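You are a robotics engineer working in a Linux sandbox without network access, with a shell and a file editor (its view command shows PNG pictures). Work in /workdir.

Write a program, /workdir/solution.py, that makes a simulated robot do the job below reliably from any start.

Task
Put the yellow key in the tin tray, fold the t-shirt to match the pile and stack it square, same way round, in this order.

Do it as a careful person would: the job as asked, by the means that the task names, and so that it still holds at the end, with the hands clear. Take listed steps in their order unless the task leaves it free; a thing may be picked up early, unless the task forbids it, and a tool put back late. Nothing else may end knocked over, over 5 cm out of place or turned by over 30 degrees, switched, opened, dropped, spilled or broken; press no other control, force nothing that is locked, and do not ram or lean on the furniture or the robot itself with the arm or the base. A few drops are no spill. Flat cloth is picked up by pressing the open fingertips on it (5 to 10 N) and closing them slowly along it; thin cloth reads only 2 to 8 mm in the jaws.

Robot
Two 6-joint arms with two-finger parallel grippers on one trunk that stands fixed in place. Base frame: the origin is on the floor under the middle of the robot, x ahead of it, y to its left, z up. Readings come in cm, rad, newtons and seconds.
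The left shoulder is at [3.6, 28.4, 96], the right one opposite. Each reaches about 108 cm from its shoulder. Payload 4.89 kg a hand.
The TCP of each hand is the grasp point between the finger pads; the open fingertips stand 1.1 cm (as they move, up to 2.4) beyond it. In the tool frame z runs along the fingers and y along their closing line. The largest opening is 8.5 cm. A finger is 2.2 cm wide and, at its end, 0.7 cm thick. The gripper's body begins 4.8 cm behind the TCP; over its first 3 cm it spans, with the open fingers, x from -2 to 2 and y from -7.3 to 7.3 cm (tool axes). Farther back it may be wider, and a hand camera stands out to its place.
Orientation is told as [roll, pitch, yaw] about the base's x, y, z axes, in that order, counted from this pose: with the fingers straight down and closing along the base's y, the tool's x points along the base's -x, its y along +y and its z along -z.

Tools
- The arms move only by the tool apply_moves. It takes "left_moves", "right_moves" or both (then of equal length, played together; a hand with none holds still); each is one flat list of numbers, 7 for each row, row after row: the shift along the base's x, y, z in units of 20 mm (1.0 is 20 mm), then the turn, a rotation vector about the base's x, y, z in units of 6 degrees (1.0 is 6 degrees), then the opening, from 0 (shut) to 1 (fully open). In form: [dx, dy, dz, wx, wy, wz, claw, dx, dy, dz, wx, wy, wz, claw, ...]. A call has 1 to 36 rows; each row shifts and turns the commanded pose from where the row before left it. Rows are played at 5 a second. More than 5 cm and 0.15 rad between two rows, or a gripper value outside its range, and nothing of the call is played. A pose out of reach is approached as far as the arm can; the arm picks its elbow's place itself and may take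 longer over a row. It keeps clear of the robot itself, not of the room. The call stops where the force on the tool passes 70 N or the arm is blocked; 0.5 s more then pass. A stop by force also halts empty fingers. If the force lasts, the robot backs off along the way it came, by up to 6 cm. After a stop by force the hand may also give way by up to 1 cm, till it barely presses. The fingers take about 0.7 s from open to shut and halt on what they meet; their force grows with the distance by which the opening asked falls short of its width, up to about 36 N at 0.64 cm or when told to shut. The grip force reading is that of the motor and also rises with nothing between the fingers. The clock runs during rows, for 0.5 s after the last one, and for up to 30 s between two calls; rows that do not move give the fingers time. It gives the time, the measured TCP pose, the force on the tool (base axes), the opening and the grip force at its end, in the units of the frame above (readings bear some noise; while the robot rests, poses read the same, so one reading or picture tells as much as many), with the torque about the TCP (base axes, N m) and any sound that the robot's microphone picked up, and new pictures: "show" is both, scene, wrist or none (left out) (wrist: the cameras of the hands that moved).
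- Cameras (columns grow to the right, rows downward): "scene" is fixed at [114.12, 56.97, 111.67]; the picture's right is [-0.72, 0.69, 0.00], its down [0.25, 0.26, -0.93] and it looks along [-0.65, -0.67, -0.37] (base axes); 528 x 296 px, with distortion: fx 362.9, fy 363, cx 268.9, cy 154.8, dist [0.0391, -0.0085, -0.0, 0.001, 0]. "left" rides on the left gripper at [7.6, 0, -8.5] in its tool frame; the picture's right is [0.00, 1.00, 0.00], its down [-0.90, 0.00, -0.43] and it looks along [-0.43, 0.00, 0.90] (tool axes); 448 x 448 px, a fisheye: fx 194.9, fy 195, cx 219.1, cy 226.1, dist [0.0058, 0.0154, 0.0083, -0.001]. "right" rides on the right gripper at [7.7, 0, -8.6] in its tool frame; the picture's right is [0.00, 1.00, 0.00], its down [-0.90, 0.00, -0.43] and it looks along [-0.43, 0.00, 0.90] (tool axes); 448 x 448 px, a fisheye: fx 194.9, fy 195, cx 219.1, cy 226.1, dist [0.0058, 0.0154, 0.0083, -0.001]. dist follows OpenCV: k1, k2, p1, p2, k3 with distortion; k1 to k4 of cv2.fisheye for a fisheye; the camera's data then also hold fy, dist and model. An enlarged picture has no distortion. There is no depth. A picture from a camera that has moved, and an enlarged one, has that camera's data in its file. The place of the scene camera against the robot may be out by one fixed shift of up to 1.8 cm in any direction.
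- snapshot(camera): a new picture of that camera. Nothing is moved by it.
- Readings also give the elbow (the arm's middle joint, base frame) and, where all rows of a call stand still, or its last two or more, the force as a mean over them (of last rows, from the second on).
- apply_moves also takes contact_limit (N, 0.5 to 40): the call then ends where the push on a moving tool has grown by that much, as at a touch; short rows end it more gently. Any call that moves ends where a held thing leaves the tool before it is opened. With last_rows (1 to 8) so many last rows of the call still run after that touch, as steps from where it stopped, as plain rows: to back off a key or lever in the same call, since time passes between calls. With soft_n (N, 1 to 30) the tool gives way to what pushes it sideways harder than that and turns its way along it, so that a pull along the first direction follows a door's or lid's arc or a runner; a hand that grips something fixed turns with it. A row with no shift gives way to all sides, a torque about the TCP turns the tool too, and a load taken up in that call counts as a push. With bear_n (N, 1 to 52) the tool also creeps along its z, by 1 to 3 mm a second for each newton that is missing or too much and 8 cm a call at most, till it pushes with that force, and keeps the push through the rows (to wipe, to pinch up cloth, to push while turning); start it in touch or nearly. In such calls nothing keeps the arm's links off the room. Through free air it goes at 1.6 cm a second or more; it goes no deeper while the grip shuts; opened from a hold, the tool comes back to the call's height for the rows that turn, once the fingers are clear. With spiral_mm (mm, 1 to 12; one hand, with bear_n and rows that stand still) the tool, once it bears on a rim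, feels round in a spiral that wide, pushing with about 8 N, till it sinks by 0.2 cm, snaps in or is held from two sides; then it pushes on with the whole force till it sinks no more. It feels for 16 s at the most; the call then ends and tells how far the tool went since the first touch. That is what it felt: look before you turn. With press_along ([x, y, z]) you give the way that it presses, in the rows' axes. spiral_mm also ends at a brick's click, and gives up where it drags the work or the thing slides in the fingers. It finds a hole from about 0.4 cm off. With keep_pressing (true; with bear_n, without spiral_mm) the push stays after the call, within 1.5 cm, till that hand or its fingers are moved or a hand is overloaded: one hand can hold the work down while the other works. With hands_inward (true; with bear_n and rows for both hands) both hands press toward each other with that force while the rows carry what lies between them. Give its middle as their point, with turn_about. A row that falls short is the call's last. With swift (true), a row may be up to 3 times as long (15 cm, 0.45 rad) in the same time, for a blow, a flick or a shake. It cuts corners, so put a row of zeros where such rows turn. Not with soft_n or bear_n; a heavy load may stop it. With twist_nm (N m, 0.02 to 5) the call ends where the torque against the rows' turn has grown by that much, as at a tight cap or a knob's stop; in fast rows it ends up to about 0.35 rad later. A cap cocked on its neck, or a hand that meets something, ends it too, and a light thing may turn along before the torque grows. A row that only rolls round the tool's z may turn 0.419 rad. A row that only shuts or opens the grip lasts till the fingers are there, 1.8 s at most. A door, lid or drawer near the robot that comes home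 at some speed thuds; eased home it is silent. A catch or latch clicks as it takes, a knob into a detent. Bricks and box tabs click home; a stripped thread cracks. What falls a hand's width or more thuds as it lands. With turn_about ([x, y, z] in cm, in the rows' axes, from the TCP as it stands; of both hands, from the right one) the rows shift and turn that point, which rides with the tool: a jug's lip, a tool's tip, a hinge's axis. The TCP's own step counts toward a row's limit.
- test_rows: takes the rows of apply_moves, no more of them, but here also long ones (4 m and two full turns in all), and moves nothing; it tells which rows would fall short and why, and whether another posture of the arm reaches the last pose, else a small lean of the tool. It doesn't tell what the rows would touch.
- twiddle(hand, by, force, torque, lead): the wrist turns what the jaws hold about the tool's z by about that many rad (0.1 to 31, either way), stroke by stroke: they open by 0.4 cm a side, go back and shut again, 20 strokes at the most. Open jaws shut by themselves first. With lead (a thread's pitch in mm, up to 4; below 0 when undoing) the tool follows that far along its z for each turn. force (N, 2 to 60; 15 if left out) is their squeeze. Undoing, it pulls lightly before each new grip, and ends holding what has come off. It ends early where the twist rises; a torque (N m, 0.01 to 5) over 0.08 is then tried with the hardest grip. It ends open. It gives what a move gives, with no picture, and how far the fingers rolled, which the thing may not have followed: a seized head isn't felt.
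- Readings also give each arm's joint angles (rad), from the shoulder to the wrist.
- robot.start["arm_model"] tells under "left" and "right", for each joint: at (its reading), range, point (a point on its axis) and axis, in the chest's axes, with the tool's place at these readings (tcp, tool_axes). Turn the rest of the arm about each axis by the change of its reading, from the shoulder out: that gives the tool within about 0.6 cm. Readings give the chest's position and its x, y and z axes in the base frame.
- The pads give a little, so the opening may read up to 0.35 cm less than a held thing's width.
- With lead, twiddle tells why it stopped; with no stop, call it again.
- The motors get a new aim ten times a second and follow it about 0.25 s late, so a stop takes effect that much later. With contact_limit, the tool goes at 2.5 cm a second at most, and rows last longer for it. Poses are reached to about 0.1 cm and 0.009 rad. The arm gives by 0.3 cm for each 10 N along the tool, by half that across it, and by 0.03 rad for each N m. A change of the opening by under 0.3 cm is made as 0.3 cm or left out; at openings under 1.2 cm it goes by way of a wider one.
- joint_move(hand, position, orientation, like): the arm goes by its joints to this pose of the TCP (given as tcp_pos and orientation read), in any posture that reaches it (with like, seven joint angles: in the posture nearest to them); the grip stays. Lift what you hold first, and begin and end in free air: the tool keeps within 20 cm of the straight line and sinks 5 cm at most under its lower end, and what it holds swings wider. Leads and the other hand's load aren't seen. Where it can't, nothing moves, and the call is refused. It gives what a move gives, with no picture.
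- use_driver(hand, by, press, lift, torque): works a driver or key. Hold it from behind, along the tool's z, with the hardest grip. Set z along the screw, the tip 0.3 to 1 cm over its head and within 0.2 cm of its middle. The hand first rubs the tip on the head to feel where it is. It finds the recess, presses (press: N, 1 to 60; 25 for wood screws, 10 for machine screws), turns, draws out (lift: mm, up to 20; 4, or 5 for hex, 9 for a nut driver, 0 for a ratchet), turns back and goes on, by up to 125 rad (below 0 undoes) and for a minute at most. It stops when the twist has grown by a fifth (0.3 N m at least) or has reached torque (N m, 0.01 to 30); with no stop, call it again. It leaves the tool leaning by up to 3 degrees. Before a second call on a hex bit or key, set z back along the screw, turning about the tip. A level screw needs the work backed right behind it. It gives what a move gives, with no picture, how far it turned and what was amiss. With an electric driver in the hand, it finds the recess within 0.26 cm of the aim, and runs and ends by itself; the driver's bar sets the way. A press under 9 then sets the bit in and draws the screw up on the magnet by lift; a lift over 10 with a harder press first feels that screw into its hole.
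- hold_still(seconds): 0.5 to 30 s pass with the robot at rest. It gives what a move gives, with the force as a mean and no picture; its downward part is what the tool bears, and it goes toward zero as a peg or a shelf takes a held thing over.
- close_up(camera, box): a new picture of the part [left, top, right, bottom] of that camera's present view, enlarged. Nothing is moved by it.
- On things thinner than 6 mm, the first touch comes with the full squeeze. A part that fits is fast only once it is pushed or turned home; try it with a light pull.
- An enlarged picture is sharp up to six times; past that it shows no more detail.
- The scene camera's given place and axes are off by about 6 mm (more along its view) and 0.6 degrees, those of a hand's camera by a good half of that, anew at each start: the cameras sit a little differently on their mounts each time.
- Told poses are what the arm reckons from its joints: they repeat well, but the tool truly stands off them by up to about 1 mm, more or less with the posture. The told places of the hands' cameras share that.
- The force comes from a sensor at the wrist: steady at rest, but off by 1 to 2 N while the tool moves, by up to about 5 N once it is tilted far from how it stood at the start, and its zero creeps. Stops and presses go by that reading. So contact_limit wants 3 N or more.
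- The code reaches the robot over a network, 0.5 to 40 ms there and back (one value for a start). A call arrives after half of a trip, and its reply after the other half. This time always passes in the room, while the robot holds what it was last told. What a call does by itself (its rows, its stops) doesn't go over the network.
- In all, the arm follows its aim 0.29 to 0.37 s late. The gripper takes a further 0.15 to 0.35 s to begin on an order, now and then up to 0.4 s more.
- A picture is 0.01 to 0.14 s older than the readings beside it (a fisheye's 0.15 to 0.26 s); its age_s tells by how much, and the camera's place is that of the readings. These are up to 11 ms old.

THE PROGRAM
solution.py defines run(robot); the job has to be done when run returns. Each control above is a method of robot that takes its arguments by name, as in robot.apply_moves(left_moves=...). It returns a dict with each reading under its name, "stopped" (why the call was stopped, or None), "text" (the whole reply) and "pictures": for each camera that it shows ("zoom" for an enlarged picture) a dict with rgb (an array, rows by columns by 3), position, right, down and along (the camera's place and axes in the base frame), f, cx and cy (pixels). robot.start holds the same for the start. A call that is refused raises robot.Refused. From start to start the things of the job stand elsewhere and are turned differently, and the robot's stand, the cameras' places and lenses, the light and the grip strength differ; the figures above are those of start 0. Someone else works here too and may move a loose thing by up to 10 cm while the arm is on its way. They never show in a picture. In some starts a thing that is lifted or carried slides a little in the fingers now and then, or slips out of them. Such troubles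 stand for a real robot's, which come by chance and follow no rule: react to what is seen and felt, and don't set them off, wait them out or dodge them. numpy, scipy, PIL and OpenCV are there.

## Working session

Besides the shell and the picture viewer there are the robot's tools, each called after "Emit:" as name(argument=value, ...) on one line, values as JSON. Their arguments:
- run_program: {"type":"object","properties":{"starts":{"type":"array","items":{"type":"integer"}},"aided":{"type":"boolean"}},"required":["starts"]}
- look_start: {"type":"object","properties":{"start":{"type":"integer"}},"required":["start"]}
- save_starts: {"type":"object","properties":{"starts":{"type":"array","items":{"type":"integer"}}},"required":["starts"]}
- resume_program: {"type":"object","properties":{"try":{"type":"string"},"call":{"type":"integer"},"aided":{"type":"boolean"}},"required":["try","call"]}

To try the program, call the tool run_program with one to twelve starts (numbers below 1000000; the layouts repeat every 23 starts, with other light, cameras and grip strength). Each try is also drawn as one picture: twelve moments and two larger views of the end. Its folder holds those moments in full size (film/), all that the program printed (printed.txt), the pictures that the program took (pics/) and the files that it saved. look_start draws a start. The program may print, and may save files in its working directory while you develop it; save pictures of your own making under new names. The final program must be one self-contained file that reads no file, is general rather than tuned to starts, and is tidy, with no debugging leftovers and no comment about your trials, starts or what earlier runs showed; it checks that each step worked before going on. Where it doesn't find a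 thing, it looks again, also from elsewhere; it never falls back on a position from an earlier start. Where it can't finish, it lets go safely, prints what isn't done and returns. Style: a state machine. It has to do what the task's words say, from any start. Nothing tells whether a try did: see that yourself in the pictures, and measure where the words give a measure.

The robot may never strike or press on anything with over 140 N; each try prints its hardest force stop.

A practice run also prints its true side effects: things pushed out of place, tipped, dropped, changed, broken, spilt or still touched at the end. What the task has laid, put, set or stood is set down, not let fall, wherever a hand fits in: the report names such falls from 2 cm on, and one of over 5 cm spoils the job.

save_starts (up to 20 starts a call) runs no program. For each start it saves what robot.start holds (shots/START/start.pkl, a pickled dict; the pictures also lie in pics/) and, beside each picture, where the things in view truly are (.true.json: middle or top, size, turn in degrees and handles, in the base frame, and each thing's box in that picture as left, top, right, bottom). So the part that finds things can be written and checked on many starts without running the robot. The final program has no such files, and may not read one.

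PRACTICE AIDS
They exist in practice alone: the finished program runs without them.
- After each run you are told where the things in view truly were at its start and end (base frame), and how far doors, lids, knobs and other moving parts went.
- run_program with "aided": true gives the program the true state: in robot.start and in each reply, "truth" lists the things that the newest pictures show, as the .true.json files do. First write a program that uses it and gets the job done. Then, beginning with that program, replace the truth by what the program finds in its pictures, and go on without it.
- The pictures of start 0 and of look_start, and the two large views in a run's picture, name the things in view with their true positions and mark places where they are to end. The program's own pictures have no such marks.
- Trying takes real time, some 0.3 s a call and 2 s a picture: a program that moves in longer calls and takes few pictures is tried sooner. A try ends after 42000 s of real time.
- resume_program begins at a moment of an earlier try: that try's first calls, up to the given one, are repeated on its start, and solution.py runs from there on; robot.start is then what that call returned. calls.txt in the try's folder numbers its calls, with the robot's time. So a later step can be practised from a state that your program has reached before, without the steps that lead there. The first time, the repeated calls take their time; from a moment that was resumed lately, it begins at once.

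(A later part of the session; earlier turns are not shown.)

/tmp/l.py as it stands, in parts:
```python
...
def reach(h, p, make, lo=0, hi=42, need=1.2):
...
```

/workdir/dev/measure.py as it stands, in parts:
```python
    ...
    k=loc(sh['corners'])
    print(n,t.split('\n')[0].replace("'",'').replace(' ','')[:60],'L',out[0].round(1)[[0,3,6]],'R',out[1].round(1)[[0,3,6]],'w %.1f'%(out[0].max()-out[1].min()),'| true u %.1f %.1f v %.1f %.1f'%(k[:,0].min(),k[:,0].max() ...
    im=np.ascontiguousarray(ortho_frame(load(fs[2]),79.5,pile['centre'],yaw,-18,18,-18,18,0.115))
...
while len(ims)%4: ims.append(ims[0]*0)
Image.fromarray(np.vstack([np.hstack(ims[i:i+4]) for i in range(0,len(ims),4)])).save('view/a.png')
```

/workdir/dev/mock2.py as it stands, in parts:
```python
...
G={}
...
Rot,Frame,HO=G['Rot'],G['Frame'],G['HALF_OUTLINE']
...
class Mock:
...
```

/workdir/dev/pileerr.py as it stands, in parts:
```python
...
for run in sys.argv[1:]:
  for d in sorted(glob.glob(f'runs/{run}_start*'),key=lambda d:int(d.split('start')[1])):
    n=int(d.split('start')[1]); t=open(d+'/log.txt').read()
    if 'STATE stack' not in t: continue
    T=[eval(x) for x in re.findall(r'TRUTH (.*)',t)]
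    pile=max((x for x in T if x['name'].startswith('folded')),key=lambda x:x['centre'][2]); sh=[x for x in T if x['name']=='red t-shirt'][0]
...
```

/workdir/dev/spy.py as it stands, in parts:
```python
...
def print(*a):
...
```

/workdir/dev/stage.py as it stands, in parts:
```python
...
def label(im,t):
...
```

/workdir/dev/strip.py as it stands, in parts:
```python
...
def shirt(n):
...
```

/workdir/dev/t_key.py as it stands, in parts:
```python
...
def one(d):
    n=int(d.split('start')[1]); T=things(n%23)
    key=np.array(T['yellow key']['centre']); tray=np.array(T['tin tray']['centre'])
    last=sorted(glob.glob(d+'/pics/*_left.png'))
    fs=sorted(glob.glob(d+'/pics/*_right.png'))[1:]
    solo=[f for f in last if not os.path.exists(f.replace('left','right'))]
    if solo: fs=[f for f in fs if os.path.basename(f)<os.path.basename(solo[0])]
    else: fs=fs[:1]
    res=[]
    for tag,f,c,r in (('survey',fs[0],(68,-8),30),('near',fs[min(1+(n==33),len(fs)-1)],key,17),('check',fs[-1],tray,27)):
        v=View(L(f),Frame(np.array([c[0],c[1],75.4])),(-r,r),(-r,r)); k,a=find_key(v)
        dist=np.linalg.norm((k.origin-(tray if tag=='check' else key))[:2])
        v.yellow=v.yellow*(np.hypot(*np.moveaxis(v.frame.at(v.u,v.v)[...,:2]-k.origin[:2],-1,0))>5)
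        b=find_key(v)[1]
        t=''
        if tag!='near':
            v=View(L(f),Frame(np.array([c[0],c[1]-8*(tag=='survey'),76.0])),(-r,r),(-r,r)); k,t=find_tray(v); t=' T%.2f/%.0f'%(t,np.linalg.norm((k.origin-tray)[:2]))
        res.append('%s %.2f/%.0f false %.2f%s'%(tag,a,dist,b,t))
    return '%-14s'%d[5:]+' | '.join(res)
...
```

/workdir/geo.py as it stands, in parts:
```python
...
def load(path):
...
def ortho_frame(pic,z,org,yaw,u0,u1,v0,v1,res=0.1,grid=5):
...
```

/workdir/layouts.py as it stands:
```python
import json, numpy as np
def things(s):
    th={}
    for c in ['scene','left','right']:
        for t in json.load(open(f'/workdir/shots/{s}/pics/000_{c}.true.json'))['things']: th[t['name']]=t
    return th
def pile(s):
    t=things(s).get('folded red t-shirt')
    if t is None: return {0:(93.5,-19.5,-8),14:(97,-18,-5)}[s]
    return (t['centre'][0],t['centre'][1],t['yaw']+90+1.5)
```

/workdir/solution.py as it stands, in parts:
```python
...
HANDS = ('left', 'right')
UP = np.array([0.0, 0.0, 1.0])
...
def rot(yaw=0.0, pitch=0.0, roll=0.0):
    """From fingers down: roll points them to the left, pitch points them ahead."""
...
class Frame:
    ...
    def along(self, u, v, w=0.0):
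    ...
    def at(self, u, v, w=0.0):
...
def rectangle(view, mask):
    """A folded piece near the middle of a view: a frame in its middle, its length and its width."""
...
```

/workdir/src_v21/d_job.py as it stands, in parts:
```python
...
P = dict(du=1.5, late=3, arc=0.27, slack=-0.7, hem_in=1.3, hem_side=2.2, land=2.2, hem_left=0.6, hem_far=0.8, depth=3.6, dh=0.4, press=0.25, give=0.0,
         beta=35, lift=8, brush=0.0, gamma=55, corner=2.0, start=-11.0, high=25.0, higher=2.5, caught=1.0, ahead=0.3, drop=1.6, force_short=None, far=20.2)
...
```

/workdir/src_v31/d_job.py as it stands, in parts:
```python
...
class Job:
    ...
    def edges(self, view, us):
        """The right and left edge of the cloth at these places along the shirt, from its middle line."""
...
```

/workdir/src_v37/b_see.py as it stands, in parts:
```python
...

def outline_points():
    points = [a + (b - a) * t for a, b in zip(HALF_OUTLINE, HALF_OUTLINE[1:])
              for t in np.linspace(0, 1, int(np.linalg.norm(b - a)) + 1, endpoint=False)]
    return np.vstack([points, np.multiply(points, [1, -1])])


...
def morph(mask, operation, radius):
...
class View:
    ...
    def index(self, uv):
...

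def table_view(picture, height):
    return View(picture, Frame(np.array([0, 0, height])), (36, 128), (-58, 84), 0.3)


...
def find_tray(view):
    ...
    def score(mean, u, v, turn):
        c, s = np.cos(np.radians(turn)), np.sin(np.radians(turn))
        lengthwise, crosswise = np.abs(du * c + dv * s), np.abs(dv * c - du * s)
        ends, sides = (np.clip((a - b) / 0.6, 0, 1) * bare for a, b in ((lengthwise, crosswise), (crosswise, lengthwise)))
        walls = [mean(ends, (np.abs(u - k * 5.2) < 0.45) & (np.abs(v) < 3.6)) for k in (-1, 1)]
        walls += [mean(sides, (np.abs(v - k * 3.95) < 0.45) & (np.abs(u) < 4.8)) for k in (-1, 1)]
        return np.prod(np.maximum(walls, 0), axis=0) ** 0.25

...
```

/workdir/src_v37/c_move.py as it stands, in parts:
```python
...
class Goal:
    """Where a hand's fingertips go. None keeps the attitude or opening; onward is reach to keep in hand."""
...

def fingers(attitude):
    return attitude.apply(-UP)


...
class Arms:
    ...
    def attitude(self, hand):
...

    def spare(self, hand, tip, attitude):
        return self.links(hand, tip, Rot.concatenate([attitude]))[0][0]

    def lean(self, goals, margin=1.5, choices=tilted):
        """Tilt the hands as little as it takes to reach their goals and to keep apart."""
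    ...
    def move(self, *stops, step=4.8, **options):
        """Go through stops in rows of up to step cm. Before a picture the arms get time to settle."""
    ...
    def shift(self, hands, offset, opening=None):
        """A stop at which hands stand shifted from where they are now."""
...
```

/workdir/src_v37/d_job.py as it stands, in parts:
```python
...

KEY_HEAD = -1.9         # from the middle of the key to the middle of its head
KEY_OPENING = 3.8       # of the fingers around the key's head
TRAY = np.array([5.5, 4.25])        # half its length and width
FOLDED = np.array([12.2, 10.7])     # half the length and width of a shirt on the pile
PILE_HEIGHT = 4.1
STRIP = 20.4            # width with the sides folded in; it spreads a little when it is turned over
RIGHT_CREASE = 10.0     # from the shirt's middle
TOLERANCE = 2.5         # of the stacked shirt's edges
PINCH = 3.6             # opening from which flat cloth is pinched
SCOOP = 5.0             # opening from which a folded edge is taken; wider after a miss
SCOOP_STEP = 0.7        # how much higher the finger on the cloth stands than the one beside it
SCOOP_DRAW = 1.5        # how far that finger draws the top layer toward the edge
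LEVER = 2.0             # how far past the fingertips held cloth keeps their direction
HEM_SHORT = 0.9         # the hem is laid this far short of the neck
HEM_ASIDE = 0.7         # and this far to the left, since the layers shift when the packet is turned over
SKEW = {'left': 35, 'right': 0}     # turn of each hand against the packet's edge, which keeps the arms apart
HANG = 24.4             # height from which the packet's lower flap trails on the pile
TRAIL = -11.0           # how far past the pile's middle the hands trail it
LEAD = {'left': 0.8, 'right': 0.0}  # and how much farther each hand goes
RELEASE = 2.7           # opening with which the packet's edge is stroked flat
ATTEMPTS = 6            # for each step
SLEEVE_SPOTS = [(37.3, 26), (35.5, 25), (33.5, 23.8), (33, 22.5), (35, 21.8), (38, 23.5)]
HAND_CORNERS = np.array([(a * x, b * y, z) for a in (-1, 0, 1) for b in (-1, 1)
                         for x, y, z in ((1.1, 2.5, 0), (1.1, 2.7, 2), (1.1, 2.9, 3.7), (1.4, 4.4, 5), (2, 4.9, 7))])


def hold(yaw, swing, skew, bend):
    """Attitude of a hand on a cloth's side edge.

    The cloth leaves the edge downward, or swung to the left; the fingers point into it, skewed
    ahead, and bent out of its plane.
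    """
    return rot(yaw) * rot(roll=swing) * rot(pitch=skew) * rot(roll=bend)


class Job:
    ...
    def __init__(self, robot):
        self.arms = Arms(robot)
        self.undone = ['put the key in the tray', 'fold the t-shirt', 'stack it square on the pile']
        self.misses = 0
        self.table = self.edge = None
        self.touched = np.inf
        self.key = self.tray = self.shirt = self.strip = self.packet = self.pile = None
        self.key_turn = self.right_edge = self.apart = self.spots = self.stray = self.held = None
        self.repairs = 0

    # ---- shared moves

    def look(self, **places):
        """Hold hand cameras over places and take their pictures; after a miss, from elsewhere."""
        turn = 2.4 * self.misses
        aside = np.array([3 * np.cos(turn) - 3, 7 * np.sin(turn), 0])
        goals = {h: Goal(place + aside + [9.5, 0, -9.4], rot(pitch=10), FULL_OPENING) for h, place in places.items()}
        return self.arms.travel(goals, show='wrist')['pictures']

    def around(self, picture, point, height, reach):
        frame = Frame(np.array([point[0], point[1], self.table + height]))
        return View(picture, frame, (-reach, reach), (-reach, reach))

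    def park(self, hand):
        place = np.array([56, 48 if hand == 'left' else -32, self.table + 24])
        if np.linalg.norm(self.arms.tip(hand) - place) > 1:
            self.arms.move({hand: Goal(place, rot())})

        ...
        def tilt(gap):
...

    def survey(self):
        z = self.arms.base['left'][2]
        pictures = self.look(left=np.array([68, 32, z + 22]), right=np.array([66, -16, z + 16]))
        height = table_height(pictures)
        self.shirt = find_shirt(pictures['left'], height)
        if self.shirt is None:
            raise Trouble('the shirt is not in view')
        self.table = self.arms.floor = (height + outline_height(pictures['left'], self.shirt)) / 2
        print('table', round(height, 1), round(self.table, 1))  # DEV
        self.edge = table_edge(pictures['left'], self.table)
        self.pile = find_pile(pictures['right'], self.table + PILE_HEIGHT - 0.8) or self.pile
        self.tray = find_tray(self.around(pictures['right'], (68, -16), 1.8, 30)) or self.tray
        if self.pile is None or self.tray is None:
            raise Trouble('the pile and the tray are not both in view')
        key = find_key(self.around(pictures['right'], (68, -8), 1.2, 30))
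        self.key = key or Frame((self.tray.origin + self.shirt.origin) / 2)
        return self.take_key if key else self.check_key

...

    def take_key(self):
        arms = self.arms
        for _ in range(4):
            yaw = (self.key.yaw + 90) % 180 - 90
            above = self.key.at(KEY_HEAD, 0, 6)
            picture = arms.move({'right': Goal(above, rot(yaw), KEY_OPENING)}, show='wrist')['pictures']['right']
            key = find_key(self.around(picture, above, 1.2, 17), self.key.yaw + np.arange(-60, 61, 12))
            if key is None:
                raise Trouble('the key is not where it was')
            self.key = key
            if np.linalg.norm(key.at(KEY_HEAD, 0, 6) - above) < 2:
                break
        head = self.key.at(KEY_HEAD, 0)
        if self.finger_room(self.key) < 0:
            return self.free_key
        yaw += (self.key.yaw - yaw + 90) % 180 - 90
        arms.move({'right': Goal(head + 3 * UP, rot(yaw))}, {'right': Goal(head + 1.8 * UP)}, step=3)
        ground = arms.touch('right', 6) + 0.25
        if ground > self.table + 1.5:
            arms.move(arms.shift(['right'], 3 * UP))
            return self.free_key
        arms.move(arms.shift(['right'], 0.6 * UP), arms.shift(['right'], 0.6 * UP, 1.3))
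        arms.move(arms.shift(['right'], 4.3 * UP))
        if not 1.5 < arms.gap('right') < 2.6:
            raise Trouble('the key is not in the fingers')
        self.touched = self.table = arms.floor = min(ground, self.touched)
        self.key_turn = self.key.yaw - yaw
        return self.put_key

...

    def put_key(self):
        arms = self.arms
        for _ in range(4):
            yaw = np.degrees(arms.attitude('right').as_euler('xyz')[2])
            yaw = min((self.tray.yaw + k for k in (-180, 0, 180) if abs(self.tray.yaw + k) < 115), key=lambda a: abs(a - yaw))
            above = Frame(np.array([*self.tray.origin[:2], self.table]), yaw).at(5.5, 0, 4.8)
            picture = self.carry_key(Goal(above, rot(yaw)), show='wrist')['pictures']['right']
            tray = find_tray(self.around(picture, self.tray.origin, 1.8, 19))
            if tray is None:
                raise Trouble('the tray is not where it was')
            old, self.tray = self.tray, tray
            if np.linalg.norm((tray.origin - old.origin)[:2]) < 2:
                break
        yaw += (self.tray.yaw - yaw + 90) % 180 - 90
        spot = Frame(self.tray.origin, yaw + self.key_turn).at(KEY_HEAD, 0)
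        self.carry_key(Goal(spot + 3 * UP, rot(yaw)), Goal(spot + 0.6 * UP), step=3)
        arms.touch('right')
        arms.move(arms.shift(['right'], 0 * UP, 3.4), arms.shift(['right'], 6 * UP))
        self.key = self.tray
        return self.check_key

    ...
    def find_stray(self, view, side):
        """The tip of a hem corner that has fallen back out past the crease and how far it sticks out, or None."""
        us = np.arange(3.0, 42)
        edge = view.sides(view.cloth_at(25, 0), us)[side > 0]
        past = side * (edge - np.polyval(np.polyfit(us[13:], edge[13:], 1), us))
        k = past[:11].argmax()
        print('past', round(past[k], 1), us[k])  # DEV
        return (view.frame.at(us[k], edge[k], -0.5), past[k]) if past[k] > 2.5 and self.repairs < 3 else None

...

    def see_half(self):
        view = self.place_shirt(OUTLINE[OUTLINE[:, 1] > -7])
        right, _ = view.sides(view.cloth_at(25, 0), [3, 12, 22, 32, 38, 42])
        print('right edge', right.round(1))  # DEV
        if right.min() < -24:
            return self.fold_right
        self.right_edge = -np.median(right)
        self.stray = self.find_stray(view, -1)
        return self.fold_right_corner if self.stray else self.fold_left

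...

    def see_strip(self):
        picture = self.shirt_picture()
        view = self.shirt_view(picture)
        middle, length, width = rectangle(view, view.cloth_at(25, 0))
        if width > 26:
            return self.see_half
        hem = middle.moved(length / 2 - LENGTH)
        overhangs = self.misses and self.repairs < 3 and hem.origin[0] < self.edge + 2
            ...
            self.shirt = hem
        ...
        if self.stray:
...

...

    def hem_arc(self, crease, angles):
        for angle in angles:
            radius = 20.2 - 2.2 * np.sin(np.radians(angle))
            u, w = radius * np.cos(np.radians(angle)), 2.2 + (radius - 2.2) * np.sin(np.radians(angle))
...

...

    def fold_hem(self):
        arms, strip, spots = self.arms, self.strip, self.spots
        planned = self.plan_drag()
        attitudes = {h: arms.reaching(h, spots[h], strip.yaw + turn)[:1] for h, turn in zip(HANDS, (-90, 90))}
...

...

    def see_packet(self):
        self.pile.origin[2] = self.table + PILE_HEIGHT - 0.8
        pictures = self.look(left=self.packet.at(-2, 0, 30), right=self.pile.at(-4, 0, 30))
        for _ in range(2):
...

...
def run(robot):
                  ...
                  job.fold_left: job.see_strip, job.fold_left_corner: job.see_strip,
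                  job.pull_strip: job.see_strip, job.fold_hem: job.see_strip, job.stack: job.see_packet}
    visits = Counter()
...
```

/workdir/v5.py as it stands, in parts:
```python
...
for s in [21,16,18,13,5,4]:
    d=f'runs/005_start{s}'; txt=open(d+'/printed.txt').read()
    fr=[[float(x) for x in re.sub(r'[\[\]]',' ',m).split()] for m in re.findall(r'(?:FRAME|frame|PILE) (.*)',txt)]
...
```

```bash
cd /workdir; for f in src/*.py; do grep -v '# DEV$' $f | awk -v f=$f 'length>120{print f": "$0}'; done; cat dev/mock2.py | head -90
```

```text
src/b_see.py:         self.yellow = np.clip(((g - b) / g - 0.04) / 0.2, 0, 1) * ((g - b > 1.1 * (r - g)) & (r > 0.95 * g) & ~self.dark)
src/b_see.py:     solid = morph(morph(view.pale & (view.grey > 0.55) | view.red & (view.grey > 0.35), cv2.MORPH_CLOSE, 2), cv2.MORPH_OPEN, 4)
src/b_see.py:         ends, sides = (np.clip((a - b) / 0.6, 0, 1) * bare for a, b in ((lengthwise, crosswise), (crosswise, lengthwise)))
src/c_move.py:     return Rot.from_euler('z', turn[order, None], degrees=True) * attitude * Rot.from_euler('y', pitch[order, None], degrees=True)
src/c_move.py:                  (forearm + 0.35 * (elbow - forearm), elbow, 7.8, 6), (shoulder, shoulder + 0.5 * (elbow - base), 7.8, 5)]
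src/c_move.py:                 legs[hand] = shift, (new.attitude * old.attitude.inv()).as_rotvec(degrees=True), old.opening, new.opening
src/d_job.py:         stops += [arms.shift(hands, (0.07 * t - 0.24) * UP + (t - 0.2) * slide, PINCH * (1 - t)) for t in (0.25, 0.5, 0.75, 1)]
src/d_job.py:         goals = arms.lean({h: Goal(edges[h] + rot(yaws[h]).apply([0, 2.5, 0]), rot(yaws[h], roll=tilt(width))) for h in HANDS},
src/d_job.py:         return {h: LEVER * (fingers(goal.attitude) - fingers(stop[h].attitude)) @ way for h, goal in self.arms.lean(stop).items()}
src/d_job.py:         arms.move(*[{h: Goal(starts[h] + d * outward, None, opening) for h in hands} for d in (0.15, 0.4, 0.8, 4.5)], step=2.5)
src/d_job.py:             yaw = min((self.tray.yaw + k for k in (-180, 0, 180) if abs(self.tray.yaw + k) < 115), key=lambda a: abs(a - yaw))
src/d_job.py:         """A spot on a sleeve, and an attitude, if possible untwisted, in which the left hand gets there clear of the pile."""
src/d_job.py:             stops.append({'left': Goal(tip, rot(shirt.yaw + turn * (1 - part), 0, side * 42 * part), onward=4.5 * part * inward)})
src/d_job.py:         arms.move(*[arms.shift(['left'], self.shirt.along(u, 0, w)) for u, w in ((0, -0.1), (way, -0.1), (way, 3))], step=1.5)
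src/d_job.py:         return {h: Goal(frame.at(u, side * self.apart, w), rot(frame.yaw, pitch) * rot(-90 * side), onward=frame.along(onward, 0))
src/d_job.py:         arms.move(*[{h: Goal(spots[h] + strip.along(0, side * v, w), attitudes[h][0], PINCH) for h, side in zip(HANDS, (1, -1))}
src/d_job.py:         return {h: Goal(frame.at(self.held[h][0], vs[h], w), hold(frame.yaw, swing, SKEW[h], bend), onward=frame.along(0, onward))
src/d_job.py:         lay = ((-10.6, 20, 0, 0, 0), (-6.8, 14.5, -12, 2, 0), (-0.3, 9, -30, 10, 1), (6.1, 4.7, -60, 33, 3), (FOLDED[1], 1.6, -90, 55, 5))
"""Kinematic stand-in with drawn pictures, only to catch errors before a slow run."""
import sys, pickle, numpy as np, cv2, time
sys.path.insert(0,'/workdir')
from layouts import things, pile
G={}
src=open('/workdir/solution.py').read(); exec(compile(src,'solution.py','exec'),G)
Rot,Frame,HO=G['Rot'],G['Frame'],G['HALF_OUTLINE']
jobs=[]; J=G['Job']; init=J.__init__
def i2(s,r): init(s,r); jobs.append(s)
J.__init__=i2
def rect(a,b,c,d): return np.array([(a,c),(b,c),(b,d),(a,d)],float)
class Mock:
    class Refused(Exception): pass
    def __init__(s,n):
        s.start=pickle.load(open(f'/workdir/shots/{n}/start.pkl','rb')); s.s=dict(s.start); T=things(n)
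        c=np.array(T['red t-shirt']['own_corners']); ax=(c[2]+c[3]-c[0]-c[1])
        s.F=Frame(np.array([*(c[0]+c[1])[:2]/2,74.3]),np.degrees(np.arctan2(ax[1],ax[0])))
        p={0:(91.4,-22.3,-2),14:(93.5,-16.5,17)}.get(n,pile(n)); s.G=Frame(np.array([p[0],p[1],77.3]),p[2])
        s.K=Frame(np.array([*T['yellow key']['centre'][:2],75.2]),T['yellow key']['yaw']+90); s.T=Frame(np.array([*T['tin tray']['centre'][:2],75.8]),T['tin tray']['yaw'])
        s.edge={4:45,2:45,16:45,22:45,15:45,0:55,5:55,8:55,10:55,20:55,13:60,14:60}.get(n,50); s.stage=0; s.claw={'left':1,'right':1}; s.worst={}; s.key=True; s.off=0; s.path=[]
        k=s.start['pictures']['left']; c,r=np.meshgrid(np.arange(448),np.arange(448)); x=(c-k['cx'])/k['f']; y=(r-k['cy'])/k['fy']; t=np.hypot(x,y)+1e-9
        s.ray=np.stack([x/t*np.sin(t),y/t*np.sin(t),np.cos(t)],-1); s.k=k
    def render(s,h):
        R=Rot.from_euler('xyz',s.s[h+'_orientation'])*Rot.from_euler('y',180,degrees=True); p=np.array(s.s[h+'_tcp_pos'])+R.apply([7.6,0,-8.5])
        A=R.apply([[0,1,0],[-.902,0,-.431],[-.431,0,.902]]); d=s.ray@A; im=np.full((448,448,3),(50,35,28),np.uint8)
        def draw(F,poly,col):
            t=(F.origin[2]-p[2])/np.minimum(d[...,2],-1e-3); uv=F.local((p+d*t[...,None]).reshape(-1,3))[:,:2].reshape(448,448,2)
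            m=np.zeros((1500,1500),np.uint8); cv2.fillPoly(m,[np.round((poly+[10,75])*10).astype(np.int32)+[100,0]][:1] if 0 else [np.round((poly+[20,60])*10).astype(np.int32)],1)
            q=((uv+[20,60])*10).astype(np.float32); im[cv2.remap(m,q[...,0],q[...,1],cv2.INTER_NEAREST)>0]=col
        draw(Frame(np.array([0,0,74.])),rect(s.edge,s.edge+76,-50,75),(220,220,215))
        full=np.vstack([HO,HO[::-1]*[1,-1]]); st=s.stage
        if st>=1: full[:,1]=np.maximum(full[:,1],-10.6)
        if st>=2: full[:,1]=np.minimum(full[:,1],10.6)
        if st==3: full[:,0]=np.maximum(full[:,0],25.5)
        if st<4: draw(s.F,full,(205,95,85))
        draw(s.G,rect(-11.6,11.6,-10.5,10.5),(205,95,85))
        if st>=4: draw(s.G.moved(w=2),rect(-6,0,-3,3)+[0,s.off],(230,230,230))
        draw(s.T,rect(-5.5,5.5,-4.25,4.25),(70,70,70)); draw(s.T,rect(-4.9,4.9,-3.65,3.65),(170,170,170))
        if s.key:
            for r,c in ((rect(-3.9,.4,-1,1),(230,190,60)),(rect(0,3.9,-.5,.5),(230,190,60)),(rect(-3,-.3,-.7,.7),(230,230,230))): draw(s.K,r,c)
        return dict(s.k,rgb=im,position=p,right=A[0],down=A[1],along=A[2],dist=np.zeros(4))
    def test_rows(s,**kw): return dict(text='every row is in reach')
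    def snapshot(s,camera): return dict(s.s,pictures={camera:s.render(camera)})
    def note(s,k,v):
        if v<s.worst.get(k,(1e9,))[0]: s.worst[k]=(round(float(v),1),round(s.s['time']))
    def apply_moves(s,show='none',contact_limit=None,**kw):
        H=[h for h in ('left','right') if h+'_moves' in kw]; rows={h:np.array(kw[h+'_moves']).reshape(-1,7) for h in H}; A=jobs[-1].arms; s.s['stopped']=None
        n=len(rows[H[0]]); assert n<=36 and all(len(r)==n for r in rows.values())
        P={h:(np.array(s.s[h+'_tcp_pos']),Rot.from_euler('xyz',s.s[h+'_orientation'])) for h in ('left','right')}
        for i in range(n):
            for h in H:
                r=rows[h][i]; assert np.linalg.norm(r[:3])*2<=5 and np.radians(np.linalg.norm(r[3:6])*6)<=0.15 and 0<=r[6]<=1,r
                P[h]=(P[h][0]+2*r[:3],Rot.from_rotvec(np.radians(6*r[3:6]))*P[h][1])
                if s.claw[h]==0 and r[6]>0 and h=='left': s.stage+=1
                if h=='right' and abs(s.claw[h]*8.5-1.3)<.01 and r[6]*8.5>2:
                    s.K=Frame(s.T.origin-[0,0,.4],s.T.yaw); s.key=True
                if s.stage>=4 and len(H)==1 and h=='right' and r[6]==0: s.off=0
                s.claw[h]=r[6]
            L={h:A.links(h,P[h][0]+2.35*P[h][1].apply([0,0,-1]),Rot.concatenate([P[h][1]])) for h in P}
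            for h in H:
                s.note('reach'+h[0],L[h][0][0]); s.note('cam',L[h][1][0]-74)
                x=P[h][1].apply([1,0,0]); lk=L[h][2][0,7]-L[h][2][0,10]; z=P[h][1].apply([0,0,-1]); s.note('j6',175-abs(np.degrees(np.arctan2(np.cross(lk,x)@z,lk@x)))); s.note('x',P[h][0][0])
            s.path.append((s.s['time'],dict(P)))
            s.note('apart',(G['cdist'](L['left'][2][0],L['right'][2][0])-L['left'][3][:,None]-L['right'][3]).min())
            if s.stage==2 and s.claw['left']==0 and len(H)==2:
                hd=(P['left'][0]+P['right'][0])/2; tail=s.F.at(38,0); v=(tail-hd)[:2]
                if np.linalg.norm(v)>36: s.F=Frame(np.array([*hd[:2],74.3]),np.degrees(np.arctan2(v[1],v[0]))).moved(-2)
            if contact_limit:
                p,R=P[H[0]]; low=min((p+R.apply([0,k*s.claw[H[0]]*4.25,-2.15]))[2] for k in (-1,1))
                if low<74.2+4*(s.stage>=4)+(0.6 if abs(s.claw[H[0]]*8.5-1.3)<.01 else 0): s.s['stopped']='touch'; break
        for h in H:
            s.s[h+'_tcp_pos']=P[h][0].round(2).tolist(); s.s[h+'_orientation']=P[h][1].as_euler('xyz').round(3).tolist(); g=s.claw[h]*8.5
            s.s[h+'_finger_gap']=1.88 if abs(g-1.3)<.01 else round(max(0.7,g),2)
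            if abs(g-1.3)<.01: s.key=False
        s.s['time']+=(i+1)*0.2+0.5
        return dict(s.s,text='',pictures={h:s.render(h) for h in H} if show!='none' else {})
if __name__=='__main__':
    import io,contextlib,traceback
    G['SHOTS']=G['TOFILE']=False
    for n in map(int,sys.argv[2:]):
        m=Mock(n); o=io.StringIO()
        try:
            with contextlib.redirect_stdout(o): G['run'](m)
        except Exception: o.write(traceback.format_exc()[-700:]); print(o.getvalue()[-1100:])
        if sys.argv[1]=='v': print(o.getvalue())
        elif 'TROUBLE' in o.getvalue() or 'CRASH' in o.getvalue(): print(o.getvalue()[-700:])
        print(n,'t',round(m.s['time']),m.worst,[l[l.find('start'):] if l[0]=='h' else l[5:] for l in o.getvalue().split('\n') if l.startswith(('held','spot'))],'packet',np.round([*jobs[-1].packet.origin[:2],jobs[-1].packet.yaw]) if jobs[-1].packet else None)
```

```bash
cd /workdir; cat > dev/same.py <<'E'
import sys, hashlib, io, contextlib; sys.path.insert(0,'/workdir/dev')
import mock2, numpy as np
for n in (0, 5, 13, 17):
    m=mock2.Mock(n); o=io.StringIO()
    with contextlib.redirect_stdout(o): mock2.G['run'](m)
    a=np.array([np.r_[P['left'][0],P['right'][0],P['left'][1].as_rotvec(),P['right'][1].as_rotvec()] for _,P in m.path])
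    print(n,len(a),round(float(np.abs(a).sum()),2),repr(o.getvalue()))
E
sh build.sh; python3 dev/same.py
python3 - <<'E'
def edit(p, pairs):
    s=open(p).read()
    for a,b in pairs:
        assert s.count(a)==1,(a,s.count(a)); s=s.replace(a,b)
    open(p,'w').write(s)
edit('src/b_see.py',[
("        self.yellow = np.clip(((g - b) / g - 0.04) / 0.2, 0, 1) * ((g - b > 1.1 * (r - g)) & (r > 0.95 * g) & ~self.dark)\n",
 "        golden = (g - b > 1.1 * (r - g)) & (r > 0.95 * g) & ~self.dark\n        self.yellow = np.clip(((g - b) / g - 0.04) / 0.2, 0, 1) * golden\n"),
("    solid = morph(morph(view.pale & (view.grey > 0.55) | view.red & (view.grey > 0.35), cv2.MORPH_CLOSE, 2), cv2.MORPH_OPEN, 4)\n",
 "    bright = view.pale & (view.grey > 0.55) | view.red & (view.grey > 0.35)\n    solid = morph(morph(bright, cv2.MORPH_CLOSE, 2), cv2.MORPH_OPEN, 4)\n"),
("        lengthwise, crosswise = np.abs(du * c + dv * s), np.abs(dv * c - du * s)\n        ends, sides = (np.clip((a - b) / 0.6, 0, 1) * bare for a, b in ((lengthwise, crosswise), (crosswise, lengthwise)))\n",
 "        lengthwise = np.abs(du * c + dv * s) - np.abs(dv * c - du * s)\n        ends, sides = (np.clip(k * lengthwise / 0.6, 0, 1) * bare for k in (1, -1))\n"),
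("def outline_points():\n","def outline_points():\n    \"\"\"Points about 1 cm apart all round the outline.\"\"\"\n"),
("def table_view(picture, height):\n","def table_view(picture, height):\n    \"\"\"A view of all that the arms can reach.\"\"\"\n"),
])
edit('src/c_move.py',[
("    return Rot.from_euler('z', turn[order, None], degrees=True) * attitude * Rot.from_euler('y', pitch[order, None], degrees=True)\n",
 "    turns = Rot.from_euler('z', turn[order, None], degrees=True)\n    return turns * attitude * Rot.from_euler('y', pitch[order, None], degrees=True)\n"),
("""                 (forearm + 0.35 * (elbow - forearm), elbow, 7.8, 6), (shoulder, shoulder + 0.5 * (elbow - base), 7.8, 5)]
""","""                 (forearm + 0.35 * (elbow - forearm), elbow, 7.8, 6),
                 (shoulder, shoulder + 0.5 * (elbow - base), 7.8, 5)]
"""),
("                legs[hand] = shift, (new.attitude * old.attitude.inv()).as_rotvec(degrees=True), old.opening, new.opening\n",
 "                turn = (new.attitude * old.attitude.inv()).as_rotvec(degrees=True)\n                legs[hand] = shift, turn, old.opening, new.opening\n"),
("def fingers(attitude):\n","def fingers(attitude):\n    \"\"\"The way that the fingers point.\"\"\"\n"),
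("    def spare(self, hand, tip, attitude):\n","    def spare(self, hand, tip, attitude):\n        \"\"\"The reach that an arm has left in a pose.\"\"\"\n"),
])
s=open('src/d_job.py').read()
a=s.index("KEY_HEAD = "); b=s.index("def hold(")
s=s[:a]+'''KEY_HEAD = -1.9                     # from the middle of the key to the middle of its head
KEY_OPENING = 3.8                   # of the fingers around the key's head
TRAY = np.array([5.5, 4.25])        # half its length and width
FOLDED = np.array([12.2, 10.7])     # half the length and width of a shirt on the pile
PILE_HEIGHT = 4.1
STRIP = 20.4                        # width with the sides folded in; it spreads when it is turned over
RIGHT_CREASE = 10.0                 # from the shirt's middle
TOLERANCE = 2.5                     # of the stacked shirt's edges
PINCH = 3.6                         # opening from which flat cloth is pinched
SCOOP = 5.0                         # opening from which a folded edge is taken; wider after a miss
SCOOP_STEP = 0.7                    # how much higher the finger on the cloth stands than the one beside it
SCOOP_DRAW = 1.5                    # how far that finger draws the top layer toward the edge
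LEVER = 2.0                         # how far past the fingertips held cloth keeps their direction
HEM_SHORT = 0.9                     # the hem is laid this far short of the neck
HEM_ASIDE = 0.7                     # and this far to the left, as the layers shift when they are turned over
SKEW = {'left': 35, 'right': 0}     # turn of each hand against the packet's edge, which keeps the arms apart
HANG = 24.4                         # height from which the packet's lower flap trails on the pile
TRAIL = -11.0                       # how far past the pile's middle the hands trail it
LEAD = {'left': 0.8, 'right': 0.0}  # and how much farther each hand goes
RELEASE = 2.7                       # opening with which the packet's edge is stroked flat
ATTEMPTS = 6                        # for each step
REPAIRS = 3                         # of the strip, in all

# Where a sleeve can be pinched, in the shirt's frame, the best place first.
SLEEVE_SPOTS = [(37.3, 26), (35.5, 25), (33.5, 23.8), (33, 22.5), (35, 21.8), (38, 23.5)]
# Points on the outside of a half open hand, from between its fingertips.
HAND_CORNERS = np.array([(a * x, b * y, z) for a in (-1, 0, 1) for b in (-1, 1)
                         for x, y, z in ((1.1, 2.5, 0), (1.1, 2.7, 2), (1.1, 2.9, 3.7), (1.4, 4.4, 5), (2, 4.9, 7))])


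'''+s[b:]
a=s.index("        self.misses = 0\n        self.table"); b=s.index("    # ---- shared moves")
s=s[:a]+'''        self.misses = self.repairs = 0
        self.table = self.edge = None   # the table's height, and how far ahead it begins
        self.touched = np.inf           # the lowest height at which the fingers have felt it
        self.key = self.tray = self.pile = None
        self.key_turn = None            # of the key in the hand
        self.shirt = self.strip = self.packet = None    # flat, with its sides folded in, and folded in half
        self.right_edge = None          # from the shirt's middle to its right crease
        self.stray = None               # a corner of the hem that sticks out
        self.apart = None               # from the middle of the hem to each hand
        self.spots = self.held = None   # where the hands are to take the cloth, and where they hold the packet

'''+s[b:]
s=s.replace("self.repairs < 3","self.repairs < REPAIRS")
open('src/d_job.py','w').write(s)
edit('src/d_job.py',[
("        stops += [arms.shift(hands, (0.07 * t - 0.24) * UP + (t - 0.2) * slide, PINCH * (1 - t)) for t in (0.25, 0.5, 0.75, 1)]\n",
 "        stops += [arms.shift(hands, (0.07 * t - 0.24) * UP + (t - 0.2) * slide, PINCH * (1 - t))\n                  for t in (0.25, 0.5, 0.75, 1)]\n"),
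("""        goals = arms.lean({h: Goal(edges[h] + rot(yaws[h]).apply([0, 2.5, 0]), rot(yaws[h], roll=tilt(width))) for h in HANDS},
                          choices=level)
""","""        goals = arms.lean({h: Goal(edges[h] + rot(yaws[h]).apply([0, 2.5, 0]), rot(yaws[h], roll=tilt(width)))
                           for h in HANDS}, choices=level)
"""),
("        return {h: LEVER * (fingers(goal.attitude) - fingers(stop[h].attitude)) @ way for h, goal in self.arms.lean(stop).items()}\n",
 "        leaning = self.arms.lean(stop)\n        return {h: LEVER * (fingers(leaning[h].attitude) - fingers(stop[h].attitude)) @ way for h in stop}\n"),
("        arms.move(*[{h: Goal(starts[h] + d * outward, None, opening) for h in hands} for d in (0.15, 0.4, 0.8, 4.5)], step=2.5)\n",
 "        stroke = [{h: Goal(starts[h] + d * outward, None, opening) for h in hands} for d in (0.15, 0.4, 0.8, 4.5)]\n        arms.move(*stroke, step=2.5)\n"),
("            yaw = min((self.tray.yaw + k for k in (-180, 0, 180) if abs(self.tray.yaw + k) < 115), key=lambda a: abs(a - yaw))\n",
 "            lengthwise = [self.tray.yaw + k for k in (-180, 0, 180) if abs(self.tray.yaw + k) < 115]\n            yaw = min(lengthwise, key=lambda a: abs(a - yaw))\n"),
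('        """A spot on a sleeve, and an attitude, if possible untwisted, in which the left hand gets there clear of the pile."""\n',
 '        """A spot on a sleeve, and the plainest attitude in which the left hand gets there clear of the pile."""\n'),
("            stops.append({'left': Goal(tip, rot(shirt.yaw + turn * (1 - part), 0, side * 42 * part), onward=4.5 * part * inward)})\n",
 "            turned = rot(shirt.yaw + turn * (1 - part), 0, side * 42 * part)\n            stops.append({'left': Goal(tip, turned, onward=4.5 * part * inward)})\n"),
("        arms.move(*[arms.shift(['left'], self.shirt.along(u, 0, w)) for u, w in ((0, -0.1), (way, -0.1), (way, 3))], step=1.5)\n",
 "        stroke = [arms.shift(['left'], self.shirt.along(u, 0, w)) for u, w in ((0, -0.1), (way, -0.1), (way, 3))]\n        arms.move(*stroke, step=1.5)\n"),
("""        return {h: Goal(frame.at(u, side * self.apart, w), rot(frame.yaw, pitch) * rot(-90 * side), onward=frame.along(onward, 0))
                for h, side in zip(HANDS, (1, -1))}
""",'''        """A stop for both hands with the hem between them."""
        return {h: Goal(frame.at(u, side * self.apart, w), rot(frame.yaw, pitch) * rot(-90 * side),
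                        onward=frame.along(onward, 0)) for h, side in zip(HANDS, (1, -1))}
'''),
("    def hem_arc(self, crease, angles):\n","    def hem_arc(self, crease, angles):\n        \"\"\"Stops that carry the hem round the crease; at angle 0 it lies at the collar.\"\"\"\n"),
("""        arms.move(*[{h: Goal(spots[h] + strip.along(0, side * v, w), attitudes[h][0], PINCH) for h, side in zip(HANDS, (1, -1))}
                    for v, w in ((4, 11), (0, 6), (0, 1.5))])
""","""        arms.move(*[{h: Goal(spots[h] + strip.along(0, side * v, w), attitudes[h][0], PINCH)
                     for h, side in zip(HANDS, (1, -1))} for v, w in ((4, 11), (0, 6), (0, 1.5))])
"""),
("""        return {h: Goal(frame.at(self.held[h][0], vs[h], w), hold(frame.yaw, swing, SKEW[h], bend), onward=frame.along(0, onward))
                for h in HANDS}
""",'''        """A stop for both hands with the packet's edge between them."""
        return {h: Goal(frame.at(self.held[h][0], vs[h], w), hold(frame.yaw, swing, SKEW[h], bend),
                        onward=frame.along(0, onward)) for h in HANDS}
'''),
("        lay = ((-10.6, 20, 0, 0, 0), (-6.8, 14.5, -12, 2, 0), (-0.3, 9, -30, 10, 1), (6.1, 4.7, -60, 33, 3), (FOLDED[1], 1.6, -90, 55, 5))\n",
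 "        lay = ((-10.6, 20, 0, 0, 0), (-6.8, 14.5, -12, 2, 0), (-0.3, 9, -30, 10, 1), (6.1, 4.7, -60, 33, 3),\n               (FOLDED[1], 1.6, -90, 55, 5))\n"),
("    def around(self, picture, point, height, reach):\n","    def around(self, picture, point, height, reach):\n        \"\"\"A view of the surroundings of a point, at a height above the table.\"\"\"\n"),
("    def park(self, hand):\n","    def park(self, hand):\n        \"\"\"Take a hand out of the other one's way.\"\"\"\n"),
("    def survey(self):\n","    def survey(self):\n        \"\"\"Find the table and all the things from high above.\"\"\"\n"),
("    def take_key(self):\n","    def take_key(self):\n        \"\"\"Find the key again from just above it, and lift it by its head.\"\"\"\n"),
("    def put_key(self):\n","    def put_key(self):\n        \"\"\"Find the tray again from near by, and lower the key until it touches the bottom.\"\"\"\n"),
("    def see_half(self):\n","    def see_half(self):\n        \"\"\"Check the right fold, and measure where its crease lies.\"\"\"\n"),
("    def see_strip(self):\n","    def see_strip(self):\n        \"\"\"Check the left fold, and find where to take the hem.\"\"\"\n"),
("    def fold_hem(self):\n","    def fold_hem(self):\n        \"\"\"Take the hem in both hands, drag the strip within reach and lay the hem at the collar.\"\"\"\n"),
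("    def see_packet(self):\n","    def see_packet(self):\n        \"\"\"Check the packet's size, and find where to take it and where the pile is.\"\"\"\n"),
("""                  job.pull_strip: job.see_strip""","""                  job.pull_strip: job.see_strip"""),
])
E
sh build.sh; python3 dev/same.py; awk 'length>120{print FNR": "$0}' solution.py; sed -n '/def see_strip/,/def fold_left_corner/p;/^def run/,$p' solution.py
```

```text
0 376 143052.12 ''
5 384 150092.75 ''
13 390 152575.54 ''
17 380 143465.7 ''
0 376 143052.12 ''
5 384 150092.75 ''
13 390 152575.54 ''
17 380 143465.7 ''
    def see_strip(self):
        """Check the left fold, and find where to take the hem."""
        picture = self.shirt_picture()
        view = self.shirt_view(picture)
        middle, length, width = rectangle(view, view.cloth_at(25, 0))
        if width > 26:
            return self.see_half
        hem = middle.moved(length / 2 - LENGTH)
        overhangs = self.misses and self.repairs < REPAIRS and hem.origin[0] < self.edge + 2
        if overhangs or self.shirt.local(hem.origin)[0] < -3:
            self.shirt = hem
            return self.pull_strip if overhangs else self.see_strip
        self.shirt = middle.moved(-length / 2)
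        view = self.shirt_view(picture)
        strip = view.cloth_at(25, 0)
        self.stray = self.find_stray(view, 1)
        if self.stray:
            return self.fold_left_corner
        right, left = view.sides(strip, [4, 6])
        self.apart = min(np.mean(left - right) / 2, 11.3) - 2.2
        vs = self.apart * np.array([1, -1])
        us = view.ends(strip, vs)[0]
        self.strip = self.shirt.moved(us.mean())
        self.spots = {h: self.shirt.at(u + 1.3, v) for h, u, v in zip(HANDS, us, vs)}
        return self.fold_hem

    def fold_left_corner(self):
def run(robot):
    job = Job(robot)
    after_miss = {job.take_key: job.check_key, job.free_key: job.check_key, job.put_key: job.check_key,
                  job.fold_right: job.see_half, job.fold_right_corner: job.see_half,
                  job.fold_left: job.see_strip, job.fold_left_corner: job.see_strip,
                  job.pull_strip: job.see_strip, job.fold_hem: job.see_strip, job.stack: job.see_packet}
    visits = Counter()
    state, failed = job.survey, None
    while state and job.misses < ATTEMPTS and visits[state] < 2 * ATTEMPTS:
        visits[state] += 1
        try:
            following = state()
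            if state == failed or following not in visits:
                job.misses = 0
        except (Trouble, robot.Refused, ValueError, IndexError) as trouble:
            print(f'{state.__name__}: {trouble}')
            job.misses += 1
            failed, following = state, after_miss.get(state, state)
            with suppress(Trouble, robot.Refused):
                job.let_go()
        state = following
    if job.undone:
        print('Not done:', ', '.join(job.undone))
```

```bash
cd /workdir; cp -r src src_v38; cp solution.py /tmp/final_v38.py; ls runs | grep -cE "start1[0-9][0-9]"; cat > dev/final.py <<'E'
"""Final stacks of a run of the finished program, with the true outline of the pile."""
import sys, glob, re, os, numpy as np, cv2
sys.path.insert(0,'/workdir')
from geo import *
from scipy import ndimage
P={}
for f in glob.glob('runs/0[23]*/log.txt'):
    T=[eval(x) for x in re.findall(r'TRUTH (.*)',open(f).read())]; T=[x for x in T if x['name'].startswith('folded')]
    if T: p=max(T,key=lambda x:x['centre'][2]); P[int(f.split('start')[1].split('/')[0])%23]=(p['centre'],p['yaw']+90)
run=sys.argv[1]; ims=[]
for d in sorted(glob.glob(f'runs/{run}_start*'),key=lambda d:int(d.split('start')[1])):
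    n=int(d.split('start')[1]); c,yaw=P[n%23]; pic=load(sorted(glob.glob(d+'/pics/*_right.png'))[-1])
    im=ortho_frame(pic,79.2,c,yaw,-18,18,-18,18,0.1,0).astype(float)
    red=ndimage.binary_opening((im[...,0]-im[...,1]>0.25*im[...,0]+3),iterations=2)
    lab,_=ndimage.label(ndimage.binary_fill_holes(red)); red=lab==lab[180,180]; r,k=np.nonzero(red)
    print(n,'u %.1f %.1f v %.1f %.1f'%(18-.1*r.max(),18-.1*r.min(),18-.1*k.max(),18-.1*k.min()),'size %.1f x %.1f'%(.1*np.ptp(r),.1*np.ptp(k)),open(d+'/printed.txt').read().strip().replace('\n',' | ')[:300] if os.path.exists(d+'/printed.txt') else '')
    im=np.ascontiguousarray(ortho_frame(pic,79.2,c,yaw,-18,18,-18,18,0.115))
    Q=lambda u,v:(int((18-v)/0.115),int((18-u)/0.115))
    cv2.rectangle(im,Q(12.2,10.75),Q(-12.2,-10.75),(0,200,0),1)
    cv2.putText(im,str(n),(25,30),0,0.6,(0,0,0),2); ims.append(im)
while len(ims)%4: ims.append(ims[0]*0)
Image.fromarray(np.vstack([np.hstack(ims[i:i+4]) for i in range(0,len(ims),4)])).save('view/a.png')
print(sorted(P))
E
python3 dev/final.py 033
```

```text
0
48 u -13.0 12.6 v -10.8 11.2 size 25.6 x 22.0 
50 u -13.1 13.2 v -11.2 11.8 size 26.3 x 23.0 
54 u -12.6 13.3 v -11.1 11.3 size 25.9 x 22.4 
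57 u -11.2 12.4 v -12.8 10.1 size 23.6 x 22.9 
58 u -11.2 14.1 v -10.9 11.5 size 25.3 x 22.4 
61 u -11.5 13.4 v -10.2 11.1 size 24.9 x 21.3 
63 u -13.6 12.7 v -11.8 12.2 size 26.3 x 24.0 
64 u -10.7 14.1 v -12.5 11.1 size 24.8 x 23.6 
65 u -12.2 13.3 v -11.7 10.8 size 25.5 x 22.5 
67 u -11.9 13.6 v -13.4 10.6 size 25.5 x 24.0 
68 u -11.0 14.0 v -12.4 10.3 size 25.0 x 22.7 
69 u -11.2 13.6 v -10.5 11.8 size 24.8 x 22.3 
[0, 1, 2, 3, 4, 5, 6, 7, 8, 9, 10, 11, 12, 13, 14, 15, 16, 17, 18, 19, 20, 21, 22]
```

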